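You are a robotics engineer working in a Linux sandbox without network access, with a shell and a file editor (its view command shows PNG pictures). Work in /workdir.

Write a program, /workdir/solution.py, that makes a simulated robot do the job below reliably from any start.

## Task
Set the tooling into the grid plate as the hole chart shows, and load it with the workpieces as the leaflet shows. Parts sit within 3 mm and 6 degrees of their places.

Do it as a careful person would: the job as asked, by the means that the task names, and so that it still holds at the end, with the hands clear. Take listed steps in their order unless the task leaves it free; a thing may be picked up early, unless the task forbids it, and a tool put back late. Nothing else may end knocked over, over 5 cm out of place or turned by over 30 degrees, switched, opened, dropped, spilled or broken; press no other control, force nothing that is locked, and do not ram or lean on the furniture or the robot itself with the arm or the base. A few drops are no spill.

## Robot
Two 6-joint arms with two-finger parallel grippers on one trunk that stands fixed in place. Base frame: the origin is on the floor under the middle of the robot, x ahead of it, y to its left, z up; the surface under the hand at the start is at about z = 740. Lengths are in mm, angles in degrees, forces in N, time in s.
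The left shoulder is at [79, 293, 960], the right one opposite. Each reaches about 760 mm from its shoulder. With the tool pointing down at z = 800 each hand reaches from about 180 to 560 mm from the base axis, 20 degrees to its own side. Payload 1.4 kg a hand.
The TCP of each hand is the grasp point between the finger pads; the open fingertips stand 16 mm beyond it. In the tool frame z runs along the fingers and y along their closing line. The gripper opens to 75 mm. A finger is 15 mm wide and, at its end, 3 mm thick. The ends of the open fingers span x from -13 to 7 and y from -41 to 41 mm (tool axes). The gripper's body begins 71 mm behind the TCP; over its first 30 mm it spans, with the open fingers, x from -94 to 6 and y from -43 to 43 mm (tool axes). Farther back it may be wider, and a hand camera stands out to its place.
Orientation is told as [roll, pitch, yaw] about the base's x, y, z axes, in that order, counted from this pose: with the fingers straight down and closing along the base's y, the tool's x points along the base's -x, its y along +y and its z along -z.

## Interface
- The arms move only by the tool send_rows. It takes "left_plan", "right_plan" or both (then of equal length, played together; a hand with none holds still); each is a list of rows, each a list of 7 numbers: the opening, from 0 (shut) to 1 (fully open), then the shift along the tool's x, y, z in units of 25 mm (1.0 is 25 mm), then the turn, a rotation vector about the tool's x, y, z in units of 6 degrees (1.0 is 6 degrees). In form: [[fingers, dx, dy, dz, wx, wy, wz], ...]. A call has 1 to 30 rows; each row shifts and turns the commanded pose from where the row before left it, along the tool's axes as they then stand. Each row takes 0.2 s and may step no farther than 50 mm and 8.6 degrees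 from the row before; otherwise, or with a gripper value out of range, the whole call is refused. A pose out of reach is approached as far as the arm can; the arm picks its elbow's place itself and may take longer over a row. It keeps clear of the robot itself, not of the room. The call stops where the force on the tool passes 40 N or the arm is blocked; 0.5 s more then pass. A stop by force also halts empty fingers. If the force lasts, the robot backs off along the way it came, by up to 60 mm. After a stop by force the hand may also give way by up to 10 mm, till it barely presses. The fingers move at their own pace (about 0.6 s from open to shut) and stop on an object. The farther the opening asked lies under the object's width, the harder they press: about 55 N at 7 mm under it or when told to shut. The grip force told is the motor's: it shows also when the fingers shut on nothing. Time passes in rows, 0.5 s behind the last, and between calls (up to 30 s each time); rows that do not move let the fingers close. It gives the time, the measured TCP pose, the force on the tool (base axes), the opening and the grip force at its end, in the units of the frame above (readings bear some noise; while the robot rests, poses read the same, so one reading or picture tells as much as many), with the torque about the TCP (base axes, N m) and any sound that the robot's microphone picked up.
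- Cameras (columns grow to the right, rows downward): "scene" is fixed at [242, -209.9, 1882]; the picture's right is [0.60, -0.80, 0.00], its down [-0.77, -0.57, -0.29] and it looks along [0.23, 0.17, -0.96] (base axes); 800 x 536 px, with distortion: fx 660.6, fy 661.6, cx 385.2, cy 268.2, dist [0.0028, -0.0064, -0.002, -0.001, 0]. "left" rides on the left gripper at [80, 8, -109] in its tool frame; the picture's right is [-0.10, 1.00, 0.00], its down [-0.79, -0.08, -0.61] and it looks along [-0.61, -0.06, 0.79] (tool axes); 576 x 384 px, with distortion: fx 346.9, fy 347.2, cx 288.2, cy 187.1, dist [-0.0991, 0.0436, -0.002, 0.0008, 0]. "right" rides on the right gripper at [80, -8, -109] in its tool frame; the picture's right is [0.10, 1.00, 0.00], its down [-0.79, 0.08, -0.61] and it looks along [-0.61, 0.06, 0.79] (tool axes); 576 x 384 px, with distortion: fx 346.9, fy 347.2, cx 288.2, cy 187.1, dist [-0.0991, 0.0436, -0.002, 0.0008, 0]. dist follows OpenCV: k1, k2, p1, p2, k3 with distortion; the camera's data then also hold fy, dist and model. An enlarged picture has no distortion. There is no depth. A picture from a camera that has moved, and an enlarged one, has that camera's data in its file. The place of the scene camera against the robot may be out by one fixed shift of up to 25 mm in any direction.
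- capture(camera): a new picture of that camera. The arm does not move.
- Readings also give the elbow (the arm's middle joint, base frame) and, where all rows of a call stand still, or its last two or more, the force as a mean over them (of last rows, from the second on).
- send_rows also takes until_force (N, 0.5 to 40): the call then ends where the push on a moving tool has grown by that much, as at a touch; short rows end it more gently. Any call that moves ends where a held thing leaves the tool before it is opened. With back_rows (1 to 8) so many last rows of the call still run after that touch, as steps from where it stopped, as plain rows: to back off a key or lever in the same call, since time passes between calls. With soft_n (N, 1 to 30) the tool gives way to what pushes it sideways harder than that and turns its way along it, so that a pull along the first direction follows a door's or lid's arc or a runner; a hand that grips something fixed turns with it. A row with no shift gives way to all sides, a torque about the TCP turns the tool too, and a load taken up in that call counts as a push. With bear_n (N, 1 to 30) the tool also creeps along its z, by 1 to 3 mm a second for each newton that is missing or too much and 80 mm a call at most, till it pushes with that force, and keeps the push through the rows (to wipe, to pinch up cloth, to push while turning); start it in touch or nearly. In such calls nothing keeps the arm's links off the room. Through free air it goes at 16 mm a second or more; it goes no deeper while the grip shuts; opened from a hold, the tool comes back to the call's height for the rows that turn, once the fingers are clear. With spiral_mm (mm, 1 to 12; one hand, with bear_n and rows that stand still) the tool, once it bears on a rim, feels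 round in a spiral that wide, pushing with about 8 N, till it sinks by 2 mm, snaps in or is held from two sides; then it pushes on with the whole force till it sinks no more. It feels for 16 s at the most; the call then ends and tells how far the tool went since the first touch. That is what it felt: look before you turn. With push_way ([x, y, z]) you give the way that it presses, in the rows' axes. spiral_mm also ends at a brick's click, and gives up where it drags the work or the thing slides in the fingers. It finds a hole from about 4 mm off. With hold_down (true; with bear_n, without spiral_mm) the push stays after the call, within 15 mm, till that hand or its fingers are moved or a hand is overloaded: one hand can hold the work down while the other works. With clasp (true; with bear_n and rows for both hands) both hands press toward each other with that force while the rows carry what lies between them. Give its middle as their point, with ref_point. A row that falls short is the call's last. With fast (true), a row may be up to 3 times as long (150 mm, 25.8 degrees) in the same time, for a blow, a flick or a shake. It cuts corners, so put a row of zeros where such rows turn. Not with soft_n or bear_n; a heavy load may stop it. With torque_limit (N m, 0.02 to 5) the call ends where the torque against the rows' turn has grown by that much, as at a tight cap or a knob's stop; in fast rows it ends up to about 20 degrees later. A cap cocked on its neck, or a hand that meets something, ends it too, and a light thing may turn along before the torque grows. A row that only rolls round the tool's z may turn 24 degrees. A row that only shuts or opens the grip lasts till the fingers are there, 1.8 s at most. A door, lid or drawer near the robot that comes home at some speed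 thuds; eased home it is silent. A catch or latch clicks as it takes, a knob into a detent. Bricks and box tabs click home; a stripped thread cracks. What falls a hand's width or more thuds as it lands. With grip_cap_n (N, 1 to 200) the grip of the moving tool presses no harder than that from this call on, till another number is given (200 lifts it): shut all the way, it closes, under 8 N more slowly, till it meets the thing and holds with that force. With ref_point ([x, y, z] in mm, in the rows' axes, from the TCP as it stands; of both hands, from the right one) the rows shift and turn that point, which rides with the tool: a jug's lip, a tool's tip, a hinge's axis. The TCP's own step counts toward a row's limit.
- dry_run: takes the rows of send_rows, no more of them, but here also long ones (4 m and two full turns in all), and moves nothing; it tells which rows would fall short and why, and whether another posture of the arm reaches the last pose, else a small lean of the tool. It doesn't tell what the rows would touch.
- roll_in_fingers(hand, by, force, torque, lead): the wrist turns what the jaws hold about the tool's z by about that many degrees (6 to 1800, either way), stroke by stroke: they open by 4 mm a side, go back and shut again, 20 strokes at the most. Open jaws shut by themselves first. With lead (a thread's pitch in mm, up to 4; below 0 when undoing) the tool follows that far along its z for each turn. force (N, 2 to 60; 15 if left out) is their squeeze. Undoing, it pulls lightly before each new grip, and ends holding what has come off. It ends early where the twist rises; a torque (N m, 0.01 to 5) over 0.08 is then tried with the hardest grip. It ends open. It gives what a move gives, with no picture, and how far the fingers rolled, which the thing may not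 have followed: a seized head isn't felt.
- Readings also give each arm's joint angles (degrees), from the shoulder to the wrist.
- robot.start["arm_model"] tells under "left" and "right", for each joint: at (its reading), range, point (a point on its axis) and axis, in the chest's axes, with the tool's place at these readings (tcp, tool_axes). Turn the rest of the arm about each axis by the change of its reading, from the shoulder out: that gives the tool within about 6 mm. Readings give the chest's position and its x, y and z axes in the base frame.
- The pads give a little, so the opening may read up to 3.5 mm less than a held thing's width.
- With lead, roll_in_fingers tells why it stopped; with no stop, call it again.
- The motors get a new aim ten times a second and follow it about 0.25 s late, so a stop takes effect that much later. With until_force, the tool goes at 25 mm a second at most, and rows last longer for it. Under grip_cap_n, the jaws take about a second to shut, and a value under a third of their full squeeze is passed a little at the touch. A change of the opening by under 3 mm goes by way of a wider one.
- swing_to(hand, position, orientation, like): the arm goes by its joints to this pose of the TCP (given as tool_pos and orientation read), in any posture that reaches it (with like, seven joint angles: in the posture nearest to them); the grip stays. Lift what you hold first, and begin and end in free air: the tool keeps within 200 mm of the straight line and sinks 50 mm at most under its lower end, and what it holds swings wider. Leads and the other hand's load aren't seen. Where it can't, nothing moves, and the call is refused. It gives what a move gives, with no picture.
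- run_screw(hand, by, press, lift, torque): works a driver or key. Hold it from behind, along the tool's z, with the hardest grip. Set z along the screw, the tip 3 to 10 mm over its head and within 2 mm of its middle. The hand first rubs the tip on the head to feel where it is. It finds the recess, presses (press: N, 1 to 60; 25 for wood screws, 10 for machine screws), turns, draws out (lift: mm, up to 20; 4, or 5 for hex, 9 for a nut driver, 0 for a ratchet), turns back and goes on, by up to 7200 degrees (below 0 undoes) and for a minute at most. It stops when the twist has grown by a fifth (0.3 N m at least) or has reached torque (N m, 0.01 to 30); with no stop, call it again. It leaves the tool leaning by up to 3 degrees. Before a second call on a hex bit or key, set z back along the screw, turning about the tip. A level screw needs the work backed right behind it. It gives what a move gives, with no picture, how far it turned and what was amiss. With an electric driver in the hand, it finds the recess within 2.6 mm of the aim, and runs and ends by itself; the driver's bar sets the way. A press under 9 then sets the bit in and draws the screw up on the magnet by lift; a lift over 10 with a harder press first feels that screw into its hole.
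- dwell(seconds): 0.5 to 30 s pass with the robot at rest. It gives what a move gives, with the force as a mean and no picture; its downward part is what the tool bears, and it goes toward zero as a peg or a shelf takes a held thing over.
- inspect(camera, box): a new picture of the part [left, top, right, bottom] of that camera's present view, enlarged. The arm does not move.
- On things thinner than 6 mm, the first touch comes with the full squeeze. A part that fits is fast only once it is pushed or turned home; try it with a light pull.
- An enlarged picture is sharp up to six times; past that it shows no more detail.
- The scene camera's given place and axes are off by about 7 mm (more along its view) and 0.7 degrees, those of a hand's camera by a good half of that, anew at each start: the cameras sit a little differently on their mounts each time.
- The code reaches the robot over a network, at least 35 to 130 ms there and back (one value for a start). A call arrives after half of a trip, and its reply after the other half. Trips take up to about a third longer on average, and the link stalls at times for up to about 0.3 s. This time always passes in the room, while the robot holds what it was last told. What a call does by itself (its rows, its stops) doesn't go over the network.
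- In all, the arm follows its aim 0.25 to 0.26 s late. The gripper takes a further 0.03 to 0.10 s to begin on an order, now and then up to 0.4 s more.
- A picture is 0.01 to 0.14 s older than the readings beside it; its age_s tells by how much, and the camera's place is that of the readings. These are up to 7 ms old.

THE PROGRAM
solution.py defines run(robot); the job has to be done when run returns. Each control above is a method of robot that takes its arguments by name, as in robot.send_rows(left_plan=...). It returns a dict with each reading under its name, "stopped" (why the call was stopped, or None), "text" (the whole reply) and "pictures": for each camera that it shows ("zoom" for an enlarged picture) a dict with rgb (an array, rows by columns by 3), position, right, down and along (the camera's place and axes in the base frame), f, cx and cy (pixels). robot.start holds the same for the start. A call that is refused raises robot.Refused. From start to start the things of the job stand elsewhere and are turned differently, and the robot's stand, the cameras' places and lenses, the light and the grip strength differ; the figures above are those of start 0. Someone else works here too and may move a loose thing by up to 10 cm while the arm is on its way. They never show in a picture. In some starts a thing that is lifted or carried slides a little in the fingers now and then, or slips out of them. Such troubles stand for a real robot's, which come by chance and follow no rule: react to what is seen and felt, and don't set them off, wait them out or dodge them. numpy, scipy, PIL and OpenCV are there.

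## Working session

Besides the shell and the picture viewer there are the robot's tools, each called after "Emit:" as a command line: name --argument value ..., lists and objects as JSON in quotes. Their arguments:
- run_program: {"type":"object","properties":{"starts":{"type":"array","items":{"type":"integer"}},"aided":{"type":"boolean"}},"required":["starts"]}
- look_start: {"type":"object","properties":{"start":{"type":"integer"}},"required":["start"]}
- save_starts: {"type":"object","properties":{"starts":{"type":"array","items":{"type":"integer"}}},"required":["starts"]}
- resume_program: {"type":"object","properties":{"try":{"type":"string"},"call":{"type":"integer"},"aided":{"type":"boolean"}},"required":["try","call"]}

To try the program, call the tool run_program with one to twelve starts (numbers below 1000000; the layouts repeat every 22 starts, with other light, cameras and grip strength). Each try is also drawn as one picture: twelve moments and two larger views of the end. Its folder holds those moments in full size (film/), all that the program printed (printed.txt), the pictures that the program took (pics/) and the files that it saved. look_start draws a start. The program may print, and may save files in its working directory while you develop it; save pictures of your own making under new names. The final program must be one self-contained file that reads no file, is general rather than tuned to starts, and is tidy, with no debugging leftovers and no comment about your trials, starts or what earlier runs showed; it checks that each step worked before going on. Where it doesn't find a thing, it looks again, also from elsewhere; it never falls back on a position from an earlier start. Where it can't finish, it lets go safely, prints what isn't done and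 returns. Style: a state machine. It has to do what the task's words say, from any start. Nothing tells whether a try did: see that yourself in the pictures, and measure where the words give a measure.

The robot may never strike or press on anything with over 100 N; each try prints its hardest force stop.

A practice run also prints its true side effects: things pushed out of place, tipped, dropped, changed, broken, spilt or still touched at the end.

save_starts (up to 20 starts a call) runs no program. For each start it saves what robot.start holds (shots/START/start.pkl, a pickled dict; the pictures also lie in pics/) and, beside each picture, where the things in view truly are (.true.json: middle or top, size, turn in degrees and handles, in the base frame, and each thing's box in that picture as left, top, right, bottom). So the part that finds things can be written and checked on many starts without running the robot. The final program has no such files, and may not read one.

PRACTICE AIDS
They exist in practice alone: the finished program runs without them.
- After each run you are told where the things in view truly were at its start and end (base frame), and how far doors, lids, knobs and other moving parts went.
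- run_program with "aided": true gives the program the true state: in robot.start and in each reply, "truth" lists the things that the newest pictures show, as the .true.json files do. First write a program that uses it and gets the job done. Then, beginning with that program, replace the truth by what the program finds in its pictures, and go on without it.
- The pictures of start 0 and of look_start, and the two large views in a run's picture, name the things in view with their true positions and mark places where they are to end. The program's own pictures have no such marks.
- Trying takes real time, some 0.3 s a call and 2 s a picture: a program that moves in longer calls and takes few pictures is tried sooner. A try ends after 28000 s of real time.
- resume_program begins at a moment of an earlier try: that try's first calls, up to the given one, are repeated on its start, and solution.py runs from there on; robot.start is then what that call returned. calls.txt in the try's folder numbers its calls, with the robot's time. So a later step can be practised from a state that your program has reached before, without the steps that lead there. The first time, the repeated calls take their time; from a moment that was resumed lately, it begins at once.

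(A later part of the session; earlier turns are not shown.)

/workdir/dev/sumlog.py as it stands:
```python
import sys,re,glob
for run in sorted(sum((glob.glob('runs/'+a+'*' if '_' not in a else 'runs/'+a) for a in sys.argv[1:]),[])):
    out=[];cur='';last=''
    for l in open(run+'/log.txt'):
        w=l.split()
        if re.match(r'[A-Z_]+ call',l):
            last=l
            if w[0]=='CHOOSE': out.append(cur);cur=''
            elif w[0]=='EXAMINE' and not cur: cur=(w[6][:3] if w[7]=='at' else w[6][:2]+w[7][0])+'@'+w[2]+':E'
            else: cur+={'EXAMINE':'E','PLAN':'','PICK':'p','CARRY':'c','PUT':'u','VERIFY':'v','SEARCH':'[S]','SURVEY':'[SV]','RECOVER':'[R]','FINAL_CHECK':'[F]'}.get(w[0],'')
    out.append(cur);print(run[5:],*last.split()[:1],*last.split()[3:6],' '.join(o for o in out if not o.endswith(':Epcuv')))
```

Emit:
run_program --starts '[252,253,254,255,256,257,258,260,261]' --aided true

```text
start 252: the program ran to its end; ended at 1090 s after 687 calls; force stops 0; side effects: none; picture: runs/030_start252/film.png
truly, at the start (base frame, mm): vee block middle [470.0, 338.0, 758.0], turned 21.0 degrees; vee block middle [667.0, 15.0, 758.0], turned -172.0 degrees; stepped shaft middle [330.0, -358.0, 752.0], turned -146.0 degrees; support stud middle [335.0, 60.0, 756.0], turned 112.0 degrees; support stud middle [401.0, -35.0, 756.0], turned 174.0 degrees; support stud middle [627.0, 3.0, 756.0], turned -11.0 degrees; support stud middle [417.0, 298.0, 756.0], turned -64.0 degrees; blank nameplate middle [530.0, -442.0, 761.0], turned -90.0 degrees; ring mandrel middle [653.0, 232.0, 757.0], turned -132.0 degrees; brass bearing ring middle [405.0, -485.0, 747.0], turned 148.0 degrees; ring mandrel middle [297.0, -113.0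, 757.0], turned 82.0 degrees; black bearing ring middle [379.0, -85.0, 747.0], turned -37.0 degrees; knob nest middle [250.0, 43.0, 752.0], turned -81.0 degrees; green knob middle [655.0, -369.0, 750.0], turned 49.0 degrees; blue knob middle [588.0, -529.0, 750.0], turned 53.0 degrees; orange knob middle [653.0, -561.0, 750.0], turned 143.0 degrees
truly, at the end (base frame, mm): vee block middle [580.0, -30.0, 770.0], turned 90.0 degrees; vee block middle [580.0, -105.0, 770.0], turned -90.0 degrees; stepped shaft middle [580.0, -69.0, 785.0], turned 90.0 degrees; support stud middle [505.0, -30.0, 768.0], turned 100.0 degrees; support stud middle [505.0, -105.0, 768.0], turned 169.0 degrees; support stud middle [480.0, -105.0, 768.0], turned 12.0 degrees; support stud middle [480.0, -30.0, 768.0], turned -100.0 degrees; blank nameplate middle [493.0, -67.0, 779.0], turned 90.0 degrees; ring mandrel middle [555.0, -155.0, 769.0], turned -144.0 degrees; brass bearing ring middle [554.0, -155.0, 781.0], turned 171.0 degrees; ring mandrel middle [580.0, -230.0, 769.0], turned 25.0 degrees; black bearing ring middle [579.0, -230.0, 781.0], turned -47.0 degrees; knob nest middle [480.0, -193.0, 764.0], turned -90.0 degrees; green knob middle [481.0, -158.0, 779.0], turned 63.0 degrees; blue knob middle [480.0, -192.0, 779.0], turned 162.0 degrees; orange knob middle [481.0, -228.0, 779.0], turned 160.0 degrees
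All parts are in place.

start 253: the program ran to its end; ended at 1083 s after 712 calls; force stops 0; side effects: none; picture: runs/030_start253/film.png
truly, at the start (base frame, mm): vee block middle [471.0, 504.0, 758.0], turned -178.0 degrees; vee block middle [374.0, 444.0, 758.0], turned -51.0 degrees; stepped shaft middle [390.0, -56.0, 752.0], turned -124.0 degrees; support stud middle [539.0, 447.0, 756.0], turned -108.0 degrees; support stud middle [509.0, 456.0, 756.0], turned -177.0 degrees; support stud middle [335.0, 98.0, 756.0], turned -15.0 degrees; support stud middle [388.0, 59.0, 756.0], turned 20.0 degrees; blank nameplate middle [530.0, -292.0, 761.0], turned -90.0 degrees; ring mandrel middle [369.0, 300.0, 757.0], turned -131.0 degrees; brass bearing ring middle [625.0, -251.0, 759.0], turned 179.0 degrees; ring mandrel middle [662.0, 63.0, 757.0], turned 51.0 degrees; black bearing ring middle [570.0, -417.0, 747.0], turned -115.0 degrees; knob nest middle [354.0, 145.0, 752.0], turned 2.0 degrees; green knob middle [585.0, -116.0, 752.0], turned 0.0 degrees; blue knob middle [632.0, -399.0, 750.0], turned -46.0 degrees; orange knob middle [455.0, -153.0, 762.0], turned 58.0 degrees
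truly, at the end (base frame, mm): vee block middle [580.0, 45.0, 770.0], turned 90.0 degrees; vee block middle [580.0, 120.0, 770.0], turned -90.0 degrees; stepped shaft middle [580.0, 82.0, 785.0], turned -90.0 degrees; support stud middle [480.0, 45.0, 768.0], turned -148.0 degrees; support stud middle [505.0, 120.0, 768.0], turned 153.0 degrees; support stud middle [505.0, 45.0, 768.0], turned -11.0 degrees; support stud middle [480.0, 120.0, 768.0], turned 28.0 degrees; blank nameplate middle [493.0, 82.0, 779.0], turned -90.0 degrees; ring mandrel middle [580.0, -80.0, 769.0], turned -147.0 degrees; brass bearing ring middle [554.0, -6.0, 781.0], turned -152.0 degrees; ring mandrel middle [555.0, -5.0, 769.0], turned 51.0 degrees; black bearing ring middle [580.0, -80.0, 781.0], turned -77.0 degrees; knob nest middle [480.0, -43.0, 764.0], turned 90.0 degrees; green knob middle [479.0, -7.0, 779.0], turned -36.0 degrees; blue knob middle [479.0, -42.0, 779.0], turned 0.0 degrees; orange knob middle [480.0, -78.0, 779.0], turned -50.0 degrees
All parts are in place.

start 254: the program ran to its end; ended at 1631 s after 1239 calls; force stops 0; side effects: none; picture: runs/030_start254/film.png
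truly, at the start (base frame, mm): vee block middle [660.0, 343.0, 758.0], turned 153.0 degrees; vee block middle [602.0, 540.0, 758.0], turned 36.0 degrees; stepped shaft middle [481.0, -364.0, 752.0], turned -12.0 degrees; support stud middle [305.0, 345.0, 756.0], turned -58.0 degrees; support stud middle [652.0, 163.0, 756.0], turned 169.0 degrees; support stud middle [507.0, 495.0, 756.0], turned -42.0 degrees; support stud middle [444.0, 202.0, 756.0], turned 87.0 degrees; blank nameplate middle [555.0, -223.0, 761.0], turned -83.0 degrees; ring mandrel middle [528.0, 554.0, 757.0], turned -45.0 degrees; brass bearing ring middle [654.0, -222.0, 759.0], turned 156.0 degrees; ring mandrel middle [375.0, 202.0, 757.0], turned 167.0 degrees; black bearing ring middle [459.0, -70.0, 758.0], turned -2.0 degrees; knob nest middle [353.0, 72.0, 752.0], turned 58.0 degrees; green knob middle [372.0, -79.0, 750.0], turned 131.0 degrees; blue knob middle [632.0, -168.0, 762.0], turned -139.0 degrees; orange knob middle [401.0, -193.0, 750.0], turned -10.0 degrees
truly, at the end (base frame, mm): vee block middle [580.0, 170.0, 770.0], turned -90.0 degrees; vee block middle [553.0, 574.0, 773.0], turned 58.0 degrees; stepped shaft middle [481.0, -364.0, 752.0], turned -12.0 degrees; support stud middle [505.0, 170.0, 768.0], turned 27.0 degrees; support stud middle [480.0, 95.0, 768.0], turned 158.0 degrees; support stud middle [505.0, 95.0, 768.0], turned -90.0 degrees; support stud middle [480.0, 170.0, 768.0], turned -26.0 degrees; blank nameplate middle [492.0, 131.0, 779.0], turned -90.0 degrees; ring mandrel middle [555.0, 45.0, 769.0], turned -101.0 degrees; brass bearing ring middle [555.0, 45.0, 781.0], turned -146.0 degrees; ring mandrel middle [580.0, -30.0,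 769.0], turned 140.0 degrees; black bearing ring middle [580.0, -30.0, 781.0], turned -70.0 degrees; knob nest middle [480.0, 7.0, 764.0], turned 90.0 degrees; green knob middle [480.0, 43.0, 779.0], turned 146.0 degrees; blue knob middle [480.0, 8.0, 779.0], turned -114.0 degrees; orange knob middle [479.0, -28.0, 779.0], turned -107.0 degrees
Not done: vee block at D5-D7, shaft at A6-D6

start 255: the program ran to its end; ended at 1198 s after 725 calls; force stops 0; side effects: none; picture: runs/030_start255/film.png
truly, at the start (base frame, mm): vee block middle [645.0, 500.0, 758.0], turned 93.0 degrees; vee block middle [482.0, 506.0, 758.0], turned 35.0 degrees; stepped shaft middle [518.0, -159.0, 764.0], turned 162.0 degrees; support stud middle [645.0, 209.0, 746.0], turned -35.0 degrees; support stud middle [483.0, 200.0, 756.0], turned -22.0 degrees; support stud middle [341.0, 193.0, 756.0], turned 4.0 degrees; support stud middle [668.0, 229.0, 746.0], turned 85.0 degrees; blank nameplate middle [529.0, -255.0, 761.0], turned -94.0 degrees; ring mandrel middle [326.0, 370.0, 757.0], turned -126.0 degrees; brass bearing ring middle [413.0, -109.0, 747.0], turned 106.0 degrees; ring mandrel middle [279.0, 231.0, 757.0], turned 15.0 degrees; black bearing ring middle [387.0, -168.0, 747.0], turned 85.0 degrees; knob nest middle [348.0, 98.0, 752.0], turned 139.0 degrees; green knob middle [604.0, -374.0, 750.0], turned -38.0 degrees; blue knob middle [407.0, -24.0, 750.0], turned 116.0 degrees; orange knob middle [553.0, -345.0, 750.0], turned -111.0 degrees
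truly, at the end (base frame, mm): vee block middle [580.0, 95.0, 770.0], turned 90.0 degrees; vee block middle [580.0, 170.0, 770.0], turned 89.0 degrees; stepped shaft middle [580.0, 133.0, 785.0], turned 90.0 degrees; support stud middle [480.0, 170.0, 768.0], turned -124.0 degrees; support stud middle [505.0, 95.0, 768.0], turned 101.0 degrees; support stud middle [505.0, 170.0, 768.0], turned -79.0 degrees; support stud middle [480.0, 95.0, 768.0], turned 56.0 degrees; blank nameplate middle [492.0, 132.0, 779.0], turned -90.0 degrees; ring mandrel middle [555.0, 45.0, 769.0], turned 180.0 degrees; brass bearing ring middle [554.0, 45.0, 781.0], turned 109.0 degrees; ring mandrel middle [580.0, -30.0, 769.0], turned -64.0 degrees; black bearing ring middle [579.0, -31.0, 781.0], turned 103.0 degrees; knob nest middle [480.0, 7.0, 764.0], turned 90.0 degrees; green knob middle [479.0, 42.0, 779.0], turned -2.0 degrees; blue knob middle [479.0, 8.0, 779.0], turned 85.0 degrees; orange knob middle [479.0, -28.0, 779.0], turned 81.0 degrees
All parts are in place.

start 256: the program ran to its end; ended at 1283 s after 760 calls; force stops 0; side effects: none; picture: runs/030_start256/film.png
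truly, at the start (base frame, mm): vee block middle [572.0, 159.0, 758.0], turned 77.0 degrees; vee block middle [536.0, 467.0, 758.0], turned 41.0 degrees; stepped shaft middle [508.0, -187.0, 764.0], turned -24.0 degrees; support stud middle [383.0, 199.0, 756.0], turned -48.0 degrees; support stud middle [448.0, 251.0, 756.0], turned -32.0 degrees; support stud middle [431.0, 100.0, 756.0], turned -39.0 degrees; support stud middle [451.0, 146.0, 756.0], turned -96.0 degrees; blank nameplate middle [580.0, -292.0, 761.0], turned -90.0 degrees; ring mandrel middle [662.0, 453.0, 757.0], turned 133.0 degrees; brass bearing ring middle [633.0, -375.0, 755.0], turned 167.0 degrees; ring mandrel middle [731.0, -67.0, 757.0], turned -174.0 degrees; black bearing ring middle [438.0, -108.0, 747.0], turned -135.0 degrees; knob nest middle [378.0, 343.0, 752.0], turned -143.0 degrees; green knob middle [558.0, -386.0, 750.0], turned 173.0 degrees; blue knob middle [500.0, -291.0, 762.0], turned -40.0 degrees; orange knob middle [418.0, -305.0, 750.0], turned -110.0 degrees
truly, at the end (base frame, mm): vee block middle [630.0, 45.0, 770.0], turned 90.0 degrees; vee block middle [630.0, 120.0, 770.0], turned 90.0 degrees; stepped shaft middle [630.0, 84.0, 785.0], turned -90.0 degrees; support stud middle [555.0, 120.0, 768.0], turned -45.0 degrees; support stud middle [530.0, 120.0, 768.0], turned -38.0 degrees; support stud middle [555.0, 45.0, 768.0], turned -34.0 degrees; support stud middle [530.0, 45.0, 768.0], turned -107.0 degrees; blank nameplate middle [542.0, 81.0, 779.0], turned -91.0 degrees; ring mandrel middle [630.0, -80.0, 769.0], turned 101.0 degrees; brass bearing ring middle [605.0, -6.0, 781.0], turned -121.0 degrees; ring mandrel middle [605.0, -5.0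, 769.0], turned 135.0 degrees; black bearing ring middle [631.0, -80.0, 781.0], turned -139.0 degrees; knob nest middle [530.0, -43.0, 764.0], turned 90.0 degrees; green knob middle [529.0, -8.0, 779.0], turned -89.0 degrees; blue knob middle [530.0, -43.0, 779.0], turned -19.0 degrees; orange knob middle [529.0, -78.0, 779.0], turned -84.0 degrees
All parts are in place.

start 257: the program ran to its end; ended at 1184 s after 716 calls; force stops 0; side effects: none; picture: runs/030_start257/film.png
truly, at the start (base frame, mm): vee block middle [368.0, 220.0, 758.0], turned -4.0 degrees; vee block middle [561.0, 374.0, 758.0], turned -68.0 degrees; stepped shaft middle [713.0, -363.0, 752.0], turned -74.0 degrees; support stud middle [709.0, -48.0, 756.0], turned -49.0 degrees; support stud middle [482.0, 383.0, 756.0], turned -60.0 degrees; support stud middle [305.0, 70.0, 756.0], turned -35.0 degrees; support stud middle [421.0, 138.0, 756.0], turned -80.0 degrees; blank nameplate middle [580.0, -388.0, 761.0], turned -89.0 degrees; ring mandrel middle [467.0, -122.0, 757.0], turned -38.0 degrees; brass bearing ring middle [412.0, -362.0, 747.0], turned -116.0 degrees; ring mandrel middle [636.0, 378.0, 757.0], turned 106.0 degrees; black bearing ring middle [482.0, -466.0, 755.0], turned -59.0 degrees; knob nest middle [445.0, 78.0, 755.0], turned -171.0 degrees; green knob middle [463.0, -261.0, 750.0], turned 75.0 degrees; blue knob middle [589.0, -252.0, 762.0], turned -143.0 degrees; orange knob middle [561.0, -512.0, 750.0], turned 59.0 degrees
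truly, at the end (base frame, mm): vee block middle [630.0, -55.0, 770.0], turned -90.0 degrees; vee block middle [630.0, 20.0, 770.0], turned -90.0 degrees; stepped shaft middle [630.0, -19.0, 785.0], turned -90.0 degrees; support stud middle [530.0, -55.0, 768.0], turned -35.0 degrees; support stud middle [530.0, 20.0, 768.0], turned -97.0 degrees; support stud middle [555.0, 20.0, 768.0], turned -62.0 degrees; support stud middle [555.0, -55.0, 768.0], turned -124.0 degrees; blank nameplate middle [542.0, -18.0, 779.0], turned 90.0 degrees; ring mandrel middle [630.0, -180.0, 769.0], turned -37.0 degrees; brass bearing ring middle [604.0, -106.0, 781.0], turned -89.0 degrees; ring mandrel middle [605.0, -105.0, 769.0], turned 76.0 degrees; black bearing ring middle [629.0, -181.0, 781.0], turned 85.0 degrees; knob nest middle [530.0, -143.0, 764.0], turned -90.0 degrees; green knob middle [530.0, -108.0, 779.0], turned -160.0 degrees; blue knob middle [530.0, -143.0, 779.0], turned 36.0 degrees; orange knob middle [529.0, -178.0, 779.0], turned 121.0 degrees
All parts are in place.

start 258: the program ran to its end; ended at 1220 s after 753 calls; force stops 0; side effects: none; picture: runs/030_start258/film.png
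truly, at the start (base frame, mm): vee block middle [283.0, 387.0, 758.0], turned 114.0 degrees; vee block middle [294.0, 244.0, 758.0], turned 119.0 degrees; stepped shaft middle [504.0, -401.0, 752.0], turned 22.0 degrees; support stud middle [392.0, 276.0, 756.0], turned 173.0 degrees; support stud middle [699.0, 365.0, 756.0], turned -127.0 degrees; support stud middle [657.0, 319.0, 756.0], turned 178.0 degrees; support stud middle [673.0, 198.0, 756.0], turned 93.0 degrees; blank nameplate middle [560.0, -226.0, 761.0], turned -85.0 degrees; ring mandrel middle [583.0, 488.0, 757.0], turned 89.0 degrees; brass bearing ring middle [489.0, -70.0, 756.0], turned 40.0 degrees; ring mandrel middle [369.0, 202.0, 757.0], turned -169.0 degrees; black bearing ring middle [383.0, -74.0, 747.0], turned 116.0 degrees; knob nest middle [478.0, 558.0, 752.0], turned 162.0 degrees; green knob middle [377.0, 97.0, 750.0], turned 52.0 degrees; blue knob middle [456.0, -146.0, 762.0], turned -21.0 degrees; orange knob middle [679.0, -213.0, 752.0], turned -86.0 degrees
truly, at the end (base frame, mm): vee block middle [580.0, 95.0, 770.0], turned 90.0 degrees; vee block middle [580.0, 170.0, 770.0], turned 90.0 degrees; stepped shaft middle [580.0, 131.0, 785.0], turned 90.0 degrees; support stud middle [505.0, 170.0, 768.0], turned -101.0 degrees; support stud middle [480.0, 95.0, 768.0], turned -167.0 degrees; support stud middle [505.0, 95.0, 768.0], turned 140.0 degrees; support stud middle [480.0, 170.0, 768.0], turned 89.0 degrees; blank nameplate middle [492.0, 132.0, 779.0], turned -90.0 degrees; ring mandrel middle [555.0, 45.0, 769.0], turned 56.0 degrees; brass bearing ring middle [555.0, 45.0, 781.0], turned -18.0 degrees; ring mandrel middle [580.0, -30.0, 769.0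], turned 168.0 degrees; black bearing ring middle [579.0, -31.0, 781.0], turned 128.0 degrees; knob nest middle [480.0, 7.0, 764.0], turned 90.0 degrees; green knob middle [481.0, 42.0, 779.0], turned 52.0 degrees; blue knob middle [480.0, 7.0, 779.0], turned -53.0 degrees; orange knob middle [481.0, -28.0, 779.0], turned -8.0 degrees
All parts are in place.

start 260: the program ran to its end; ended at 1149 s after 671 calls; force stops 0; side effects: none; picture: runs/030_start260/film.png
truly, at the start (base frame, mm): vee block middle [389.0, 291.0, 758.0], turned -69.0 degrees; vee block middle [578.0, 328.0, 765.0], turned -90.0 degrees; stepped shaft middle [684.0, -195.0, 752.0], turned 96.0 degrees; support stud middle [656.0, 406.0, 756.0], turned 167.0 degrees; support stud middle [661.0, 442.0, 756.0], turned -172.0 degrees; support stud middle [542.0, 491.0, 756.0], turned 164.0 degrees; support stud middle [386.0, 8.0, 756.0], turned 18.0 degrees; blank nameplate middle [529.0, -282.0, 761.0], turned -88.0 degrees; ring mandrel middle [392.0, 440.0, 757.0], turned 83.0 degrees; brass bearing ring middle [422.0, -380.0, 747.0], turned 162.0 degrees; ring mandrel middle [515.0, 429.0, 757.0], turned 77.0 degrees; black bearing ring middle [614.0, -321.0, 759.0], turned -103.0 degrees; knob nest middle [482.0, 244.0, 759.0], turned -90.0 degrees; green knob middle [423.0, -118.0, 754.0], turned 12.0 degrees; blue knob middle [644.0, -383.0, 750.0], turned 92.0 degrees; orange knob middle [378.0, -288.0, 750.0], turned -135.0 degrees
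truly, at the end (base frame, mm): vee block middle [580.0, 120.0, 770.0], turned -90.0 degrees; vee block middle [580.0, 45.0, 770.0], turned -90.0 degrees; stepped shaft middle [580.0, 83.0, 785.0], turned 90.0 degrees; support stud middle [480.0, 120.0, 768.0], turned 146.0 degrees; support stud middle [480.0, 45.0, 768.0], turned 128.0 degrees; support stud middle [505.0, 45.0, 768.0], turned 101.0 degrees; support stud middle [505.0, 120.0, 768.0], turned 35.0 degrees; blank nameplate middle [492.0, 83.0, 779.0], turned -90.0 degrees; ring mandrel middle [580.0, -80.0, 769.0], turned 35.0 degrees; brass bearing ring middle [555.0, -5.0, 781.0], turned -170.0 degrees; ring mandrel middle [555.0, -5.0, 769.0], turned -28.0 degrees; black bearing ring middle [580.0, -81.0, 781.0], turned -89.0 degrees; knob nest middle [480.0, -43.0, 764.0], turned -90.0 degrees; green knob middle [479.0, -8.0, 779.0], turned -40.0 degrees; blue knob middle [480.0, -43.0, 779.0], turned 133.0 degrees; orange knob middle [479.0, -78.0, 779.0], turned -18.0 degrees
All parts are in place.

start 261: the program ran to its end; ended at 1235 s after 772 calls; force stops 0; side effects: none; picture: runs/030_start261/film.png
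truly, at the start (base frame, mm): vee block middle [334.0, 459.0, 758.0], turned 89.0 degrees; vee block middle [325.0, 349.0, 758.0], turned -49.0 degrees; stepped shaft middle [622.0, -154.0, 764.0], turned -129.0 degrees; support stud middle [380.0, 24.0, 756.0], turned 23.0 degrees; support stud middle [377.0, 276.0, 756.0], turned 16.0 degrees; support stud middle [656.0, 363.0, 756.0], turned -77.0 degrees; blank nameplate middle [530.0, -292.0, 761.0], turned -90.0 degrees; ring mandrel middle [477.0, 163.0, 755.0], turned -10.0 degrees; brass bearing ring middle [359.0, -211.0, 747.0], turned 40.0 degrees; ring mandrel middle [459.0, 450.0, 757.0], turned 2.0 degrees; black bearing ring middle [407.0, -379.0, 747.0], turned 55.0 degrees; knob nest middle [275.0, 206.0, 752.0], turned 169.0 degrees; green knob middle [431.0, -120.0, 750.0], turned -16.0 degrees; blue knob middle [509.0, -155.0, 762.0], turned -121.0 degrees; orange knob middle [596.0, -396.0, 750.0], turned -168.0 degrees; tooling holder middle [530.0, 292.0, 748.0], turned -90.0 degrees
truly, at the end (base frame, mm): vee block middle [580.0, 45.0, 770.0], turned 90.0 degrees; vee block middle [580.0, 120.0, 770.0], turned -90.0 degrees; stepped shaft middle [580.0, 81.0, 785.0], turned -90.0 degrees; support stud middle [505.0, 45.0, 768.0], turned -25.0 degrees; support stud middle [480.0, 120.0, 768.0], turned 83.0 degrees; support stud middle [505.0, 120.0, 768.0], turned 101.0 degrees; support stud middle [480.0, 45.0, 768.0], turned -116.0 degrees; blank nameplate middle [492.0, 84.0, 779.0], turned -90.0 degrees; ring mandrel middle [580.0, -80.0, 769.0], turned 47.0 degrees; brass bearing ring middle [555.0, -6.0, 781.0], turned 52.0 degrees; ring mandrel middle [555.0, -5.0, 769.0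], turned -45.0 degrees; black bearing ring middle [579.0, -80.0, 781.0], turned 78.0 degrees; knob nest middle [480.0, -43.0, 764.0], turned 90.0 degrees; green knob middle [479.0, -8.0, 779.0], turned -7.0 degrees; blue knob middle [480.0, -43.0, 779.0], turned -133.0 degrees; orange knob middle [479.0, -78.0, 779.0], turned -134.0 degrees
All parts are in place.
```

```bash
cd /workdir && python dev/sumlog.py 030 && wc -l src/*.py
```

```text
030_start252 FINISH t=1082 cpu=102 mem=350 [SV] [F]
030_start253 FINISH t=1076 cpu=118 mem=384 [SV] grk@565:EpcuEpcuv [F]
030_start254 FINISH t=1624 cpu=182 mem=338 [SV][SV] veb@263:EpcucuEpcuv veb@332:Epc[R][S] [SV] [SV] [SV] [SV] [F]
030_start255 FINISH t=1192 cpu=223 mem=548 [SV] stu@277:EpcuEpcuv stu@327:EpcuEpcuv sha@482:Epcucuv blk@640:EpcuvE [F]
030_start256 FINISH t=1276 cpu=228 mem=636 [SV] man@364:EpE[S] man@411:EpcuEpcuv blk@654:E[S] [F]
030_start257 FINISH t=1176 cpu=134 mem=394 [SV] veb@191:Epcucuv blk@608:E[S] [F]
030_start258 FINISH t=1213 cpu=124 mem=397 [SV] veb@155:EpcuEpcuv veb@207:EpcuEpcuv ork@678:EpcuEpcuv [F]
030_start260 FINISH t=1141 cpu=112 mem=385 [SV] sha@419:EpcuEpcuv [F]
030_start261 FINISH t=1228 cpu=112 mem=384 [SV] knn@400:EpcuEpc[R][S] knn@470:Epcucuv nam@536:EpcuvEpcuv [F]
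   258 src/a_core.py
   160 src/b_shapes.py
   141 src/c_view.py
   112 src/d_fit.py
   164 src/e_arm.py
   120 src/f_space.py
   228 src/g_plan.py
   226 src/h_cell.py
   242 src/i_find.py
   156 src/j_job.py
   270 src/k_hand.py
   273 src/l_run.py
  2350 total
```

```bash
cd /workdir && cat src/g_plan.py
```

```text
from f_space import *  # dev
# ------------------------------------------------------------ grasps and plans

# Where on the pads (tool frame) a part may be pinched, and in what steps (degrees) the hand is turned about that.
PINCHES = {(-1, 0, 9): 6, (-2.5, 0, 12.5): 6, (3, 0, 12.5): 3}
THIN_PINCHES = PINCHES | {(1, 0, 10.8): 3, (1, 0, 14.7): 6, (5.6, 0, 14.8): 6, (-3.3, 0, 14.8): 6}
ROUND = rz(np.arange(0, 360, 15))
HALF_TURNS = rz(np.array([0, 180]))
UPRIGHT, LYING = np.eye(3), ry(90)
PAD, HOVER, GAPE = 9 * EZ, 32.0, 11.0
# How far ahead of the arms' axes a hand camera has to stay to pass the robot's platform.
CAMERA_LIMIT = 145


def both_ways_up(symmetries):
    return np.concatenate([symmetries, rx(180) @ symmetries])


def bite(points):
    """How far inside the outline of the pads some points of the tool frame lie."""
    x, z = points[..., 0], points[..., 2]
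    return np.minimum.reduce([16 - z, 6.8 - x, 0.74 * (x + 5) + 0.67 * (16 - z)])


def centred_pinches(grasps, surface):
    """Of some grasps on a surface those that hold, moved midway between their contacts, with widths and costs."""
    local = apply(inverse(grasps), surface).astype(np.float32)
    depth, outmost, contacts, taper = bite(local), [], [], 0
    for side in (1, -1):
        wide, exact, narrow = (np.where(depth > margin, side * local[..., 1], -99) for margin in (-2, 0, 5))
        touch = np.exp((exact - exact.max(1, keepdims=True)) / 0.5)[..., None]
        contacts.append((touch * local).sum(1) / touch.sum(1))
        outmost.append(wide.max(1))
        taper = taper + wide.max(1) - narrow.max(1)
    span, widths = contacts[0] - contacts[1], outmost[0] + outmost[1]
    lever = norm(np.cross(inverse(grasps)[:, :3, 3] - contacts[0], unit(span)))
    costs = (angle_between(span, EY) / 12) ** 2 + (taper / 1.1) ** 2 + lever / 12 + 30 / np.maximum(widths, 1)
    holding = (costs < 30) & (widths < FULL_OPENING - 7)
    centred = grasps @ pose(p=np.outer(outmost[0] - outmost[1], EY) / 2)
    return centred[holding], widths[holding], costs[holding]


class Kind:
    """A kind of part: its shape, its symmetries, how it can rest and how it can be held.

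    Holds are (place, closing axis, width, cost); they and the ends of the pins are given
    in the coordinates that the shape was given in.  A part is set down in one of its rests
    and may also be found in one of its leans.
    """

    def __init__(self, name, shape, symmetries, holds, rests, leans, pins=()):
        self.name, self.shape, self.symmetries, self.round = name, shape, symmetries, len(symmetries) > 4
        self.rests, self.leans, self.pins = rests, [*rests, *leans], np.reshape(pins, (-1, 3)) - shape.middle
        self.surface = np.random.default_rng(0).permutation(np.vstack([shape.edges[:, :3], shape.skin[:, :3]]))[:900]
        grasps, thin = [], shape.half[2] < 2
        for (place, axis, width, cost), (pinch, step) in itertools.product(
                holds, (THIN_PINCHES if thin else PINCHES).items()):
            place = place - shape.middle
            tools = pose(turn_onto(EY, axis) @ ry(np.arange(0, 360, step)), place) @ pose(p=-np.array(pinch))
            balls = hand_at(tools, width + 10)
            depths = bite(apply(inverse(tools), place + thin * np.outer([-0.5, 0.5], width * EX))).min(-1)
            free = (shape.distances(balls[..., :3]).min(-1) > balls[..., 3]).all(-1) & (depths > 1)
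            grasps += [(tool, width, cost + (7 - depth) ** 2 / (7 if thin else 13))
                       for tool, depth in zip(tools[free], depths[free])]
        self.grasps, self.widths, self.costs = map(np.array, zip(*grasps))

    def held_as(self, in_hand, width):
        """This kind with no other grasp than the given one."""
        kind = copy.copy(self)
        kind.grasps, kind.widths, kind.costs = inverse(in_hand)[None], np.array([width]), np.zeros(1)
        return kind

    def pinched_by(self, grasps):
        """This kind with those of some arbitrary grasps that hold it by friction."""
        kind = copy.copy(self)
        kind.symmetries, kind.round = np.eye(3)[None], False
        kind.grasps, kind.widths, kind.costs = map(np.concatenate, zip(
            *(centred_pinches(some, self.surface) for some in np.array_split(grasps, 20))))
        return kind

    def squared(self, T):
        """The same pose with a round part spun about its axis until its y is level."""
        axis = T[:3, 2]
        if not self.round or abs(axis[2]) > 0.995:
            return T
        y = unit(np.cross(EZ, axis))
        return pose(np.column_stack([np.cross(y, axis), y, axis]), T[:3, 3])

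    def squeezed(self, hold):
        """The holds into which the pads may turn a part as they come to lie flat on it."""
        for normal in hold[1, :3] * ([[1, 1, 0], [0, 0, 1]] if self.round else np.eye(3)):
            if norm(normal) > 0.45:
                T = pose(turn_onto(hold[:3, :3] @ unit(normal), EY), PAD) @ shifted(hold, -PAD)
                yield shifted(T, -T[1, 3] * EY)

    def dent(self, hold, opening):
        """How deep a part would sink into the pads in a hold."""
        points = apply(hold, self.surface)
        return np.mean([np.minimum(bite(points), side * points[:, 1] - opening / 2).max() for side in (1, -1)])

    def nearest_twin(self, T, like):
        """Of the poses that look the same as T, the one turned least from like."""
        twins = T[:3, :3] @ self.symmetries
        R = twins[np.argmax(np.sum(twins * like[:3, :3], (1, 2)))]
        return pose(turn_onto(like[:3, 2], R[:, 2]) @ like[:3, :3] if self.round else R, T[:3, 3])


KINDS = {kind.name: kind for kind in [
    Kind("vee block", VEE, HALF_TURNS,
         [((0, 0, 20.5), EY, 20, 0), ((0, 0, 25), EX, 66, 1.5), ((0, 0, 31), EX, 66, 2)]
         + [((side * x, 0, z), EY, 20, cost) for side in (-1, 1) for x, z, cost in ((20, 25, 0.4), (26, 30, 2))],
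         [UPRIGHT, rx(90)], rx([45, 180]), [(-25, 0, 0), (25, 0, 0)]),
    Kind("stud", STUD, ROUND,
         [((0, 0, z), EY, 13, cost) for z, cost in ((18.5, 0), (22, 0.2), (13, 2))]
         + [((0, -slant / 25, 20.5), rx(slant) @ EY, 18, 1) for slant in (-28, -18, 18, 28)] + [((0, 0, 16.5), EZ, 33, 3)],
         [UPRIGHT, LYING], ry([45]), [(0, 0, 0)]),
    Kind("mandrel", MANDREL, ROUND,
         [((0, 0, 17), EY, 30, 0), ((0, 0, 29.5), EY, 20, 0.5)]
         + [((0, -slant / 10, 22), rx(slant) @ EY, 32, abs(slant) / 16) for slant in (-32, -25, 25, 32)],
         [UPRIGHT, ry(40), ry(115)], ry([80, 180]), [(0, 0, 0)]),
    Kind("knob nest", NEST, HALF_TURNS, [((0, y, 19), EX, 38, abs(y) / 40) for y in (0, -22, 22, -44, 44)],
         [UPRIGHT, LYING, ry(32)], ry([180]), [(0, -37.5, 0), (0, 37.5, 0)]),
    Kind("shaft", SHAFT, both_ways_up(ROUND),
         [((0, 0, 0), EY, 24, 0), ((0, 0, 15), EY, 24, 0.5), ((0, 0, 34), EY, 16, 2), ((0, 0, 50), EY, 16, 3)],
         [LYING], ry([80])),
    Kind("nameplate", NAMEPLATE, both_ways_up(HALF_TURNS),
         [((0, y, 1.5), ry(slant) @ EX, 40, y / 30 + abs(slant) / 5) for y in (0, 14, 36)
          for slant in (0, -6, 6, -12, 12)], [UPRIGHT], [rx(12), ry(25)]),
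    *[Kind(f"{colour} ring", shape, both_ways_up(ROUND), [((0, 0, 7), EY, 36, 0), ((0, 0, 11), EY, 36, 0.2)],
           [UPRIGHT], ry([30, 60, 90])) for colour, shape in RINGS.items()],
    *[Kind(f"{colour} knob", shape, ROUND,
           [((0, 0, 10), EY, 24, 0), ((0, 0, 15.5), EY, 24, 0.2), ((0, 0, 10), EZ, 20, 0.5)],
           [UPRIGHT, LYING], ry([40, 140, 180])) for colour, shape in KNOBS.items()]]}


def upward(tool):
    """The steepest way up that keeps to the plane of the fingers."""
    closing = tool[..., :3, 1]
    return unit(EZ - closing * closing[..., 2:])


class Station:
    """A pose of a part, with the cost for each arm of holding it there in each grasp.

    The costs are first reckoned from reach alone; check adds the surroundings, which the
    hand may brush by leeway.  A seat is a station that guides its part.
    """

    def __init__(self, kind, T, arms, cost=0.0, seat=False, leeway=0.0):
        self.kind, self.T, self.arms, self.cost = kind, kind.squared(T), arms, cost
        self.seat, self.leeway, self.checked = seat, leeway, False
        twins = self.T @ pose(kind.symmetries)
        vertical = np.einsum("si,gij->sgj", twins[:, 2, :3], kind.grasps[:, :3, :3])
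        twin, grasp = np.nonzero((vertical[..., 2] < -0.35) & (abs(vertical[..., 1]) < 0.88))
        tools = twins[twin] @ kind.grasps[grasp]
        keep = apply(tools, HAND_BALLS[-1, :3])[:, 2] > HAND_BALLS[-1, 3] - leeway
        tools, grasp = tools[keep], grasp[keep]
        options = np.array([self.reach_cost(arm, tools) + kind.costs[grasp] for arm in arms])
        keep = np.isfinite(options).any(0)
        self.tools, self.grasp, self.options = tools[keep], grasp[keep], options[:, keep]
        self.openings = np.minimum(kind.widths[self.grasp] + GAPE, FULL_OPENING)
        self.sum_up()

    def reach_cost(self, arm, tools):
        q, above = (arm.model.angles(shifted(tools, lift * EZ)) for lift in (0, HOVER))
        room = np.minimum(joint_room(q), joint_room(above) + 2)
        room[apply(forward(above), HAND_BALLS[-1, :3])[:, 0] < CAMERA_LIMIT] = 0
        overstretch = np.maximum(0.8 * abs(arm.model.zeros[3]) - 46 - q[:, 2], 0)
        cost = (np.maximum(-15 - q[:, 2], 0) / 20) ** 2 + overstretch
        cost += np.maximum(8 - room, 0) / 8 + norm(q[:, 4:] / [90, 200]) ** 2
        return np.where(room > 2, cost + 8 * tools[:, 2, 1] ** 2 + 1 + tools[:, 2, 2], np.inf)

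    def sum_up(self):
        self.costs = np.full((len(self.arms), len(self.kind.grasps)), np.inf)
        for costs, options in zip(self.costs, self.options):
            np.minimum.at(costs, self.grasp, options)

    def check(self, bodies):
        for arm, options in zip(self.arms, self.options):
            possible = np.flatnonzero(np.isfinite(options))
            for chosen in np.split(possible, range(0, len(possible), 2000))[1:]:
                tools, opening = shifted(self.tools[chosen], 2 * self.seat * EZ), self.openings[chosen, None, None]
                shut = hand_at(tools, self.kind.widths[self.grasp[chosen], None, None], FINGERTIPS)
                way_in = hand_at(shifted(tools, np.multiply.outer([0, 8, 18], upward(tools))), opening, FINGERTIPS)
                around = gaps_to([(self.kind.shape, self.T)], way_in, 6, table=False).min((0, 2))
                room = np.minimum.reduce([clearance(arm, arm.model.angles(tools), opening, bodies, 4), around - 1.5,
                                          gaps_to(bodies, np.array([shut, *way_in[1:]]), 4).min((0, 2))])
                free = (room > -self.leeway) & (around > min(2, 6 - self.leeway))
                options[chosen] += np.where(free, (4 - room) ** 2 / 8, np.inf)
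        self.checked = True
        self.sum_up()

    def shun(self, tools):
        """Make the tool poses dearer that are turned like any of the given ones."""
        for tool in tools:
            self.options += 2 * np.exp((np.sum(self.tools[:, :3, :3] * tool[:3, :3], (1, 2)) - 3) / 0.2)

    def choice(self, arm, grasp):
        """The best tool pose for a grasp, and how far the fingers open around it."""
        best = np.argmin(np.where(self.grasp == grasp, self.options[self.arms.index(arm)], np.inf))
        return self.tools[best], self.openings[best]


def cheapest_legs(stations, bodies, direct, most=4):
    """The cheapest way to carry a part from the first station to the last, and its cost.

    Each leg is (arm, grasp, from station, to station); a single leg needs direct.
    """
    while True:
        costs = np.array([station.costs.ravel() for station in stations])
        stay = np.array([station.cost for station in stations])
        reached, ways = np.where(np.arange(len(stations)) == 0, 0, np.inf), [[]] * len(stations)
        for leg in range(most):
            picking = reached[:, None] + costs
            total = picking.min(0) + costs + stay[:, None]
            reached[0] = total[[0] if direct or leg else [0, -1]] = np.inf
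            holds = total.argmin(1)
            better = total.min(1) < reached
            ways = [ways[source] + [(hold, source, k)] if better[k] else ways[k]
                    for k, (hold, source) in enumerate(zip(holds, picking.argmin(0)[holds]))]
            reached = np.minimum(reached, total.min(1))
        unchecked = {k for _, *ends in ways[-1] for k in ends if not stations[k].checked}
        for k in unchecked:
            stations[k].check(bodies)
        if not unchecked:
            count = len(stations[0].kind.grasps)
            return reached[-1], [(stations[0].arms[hold // count], hold % count, stations[a], stations[b])
                                 for hold, a, b in ways[-1]]
```

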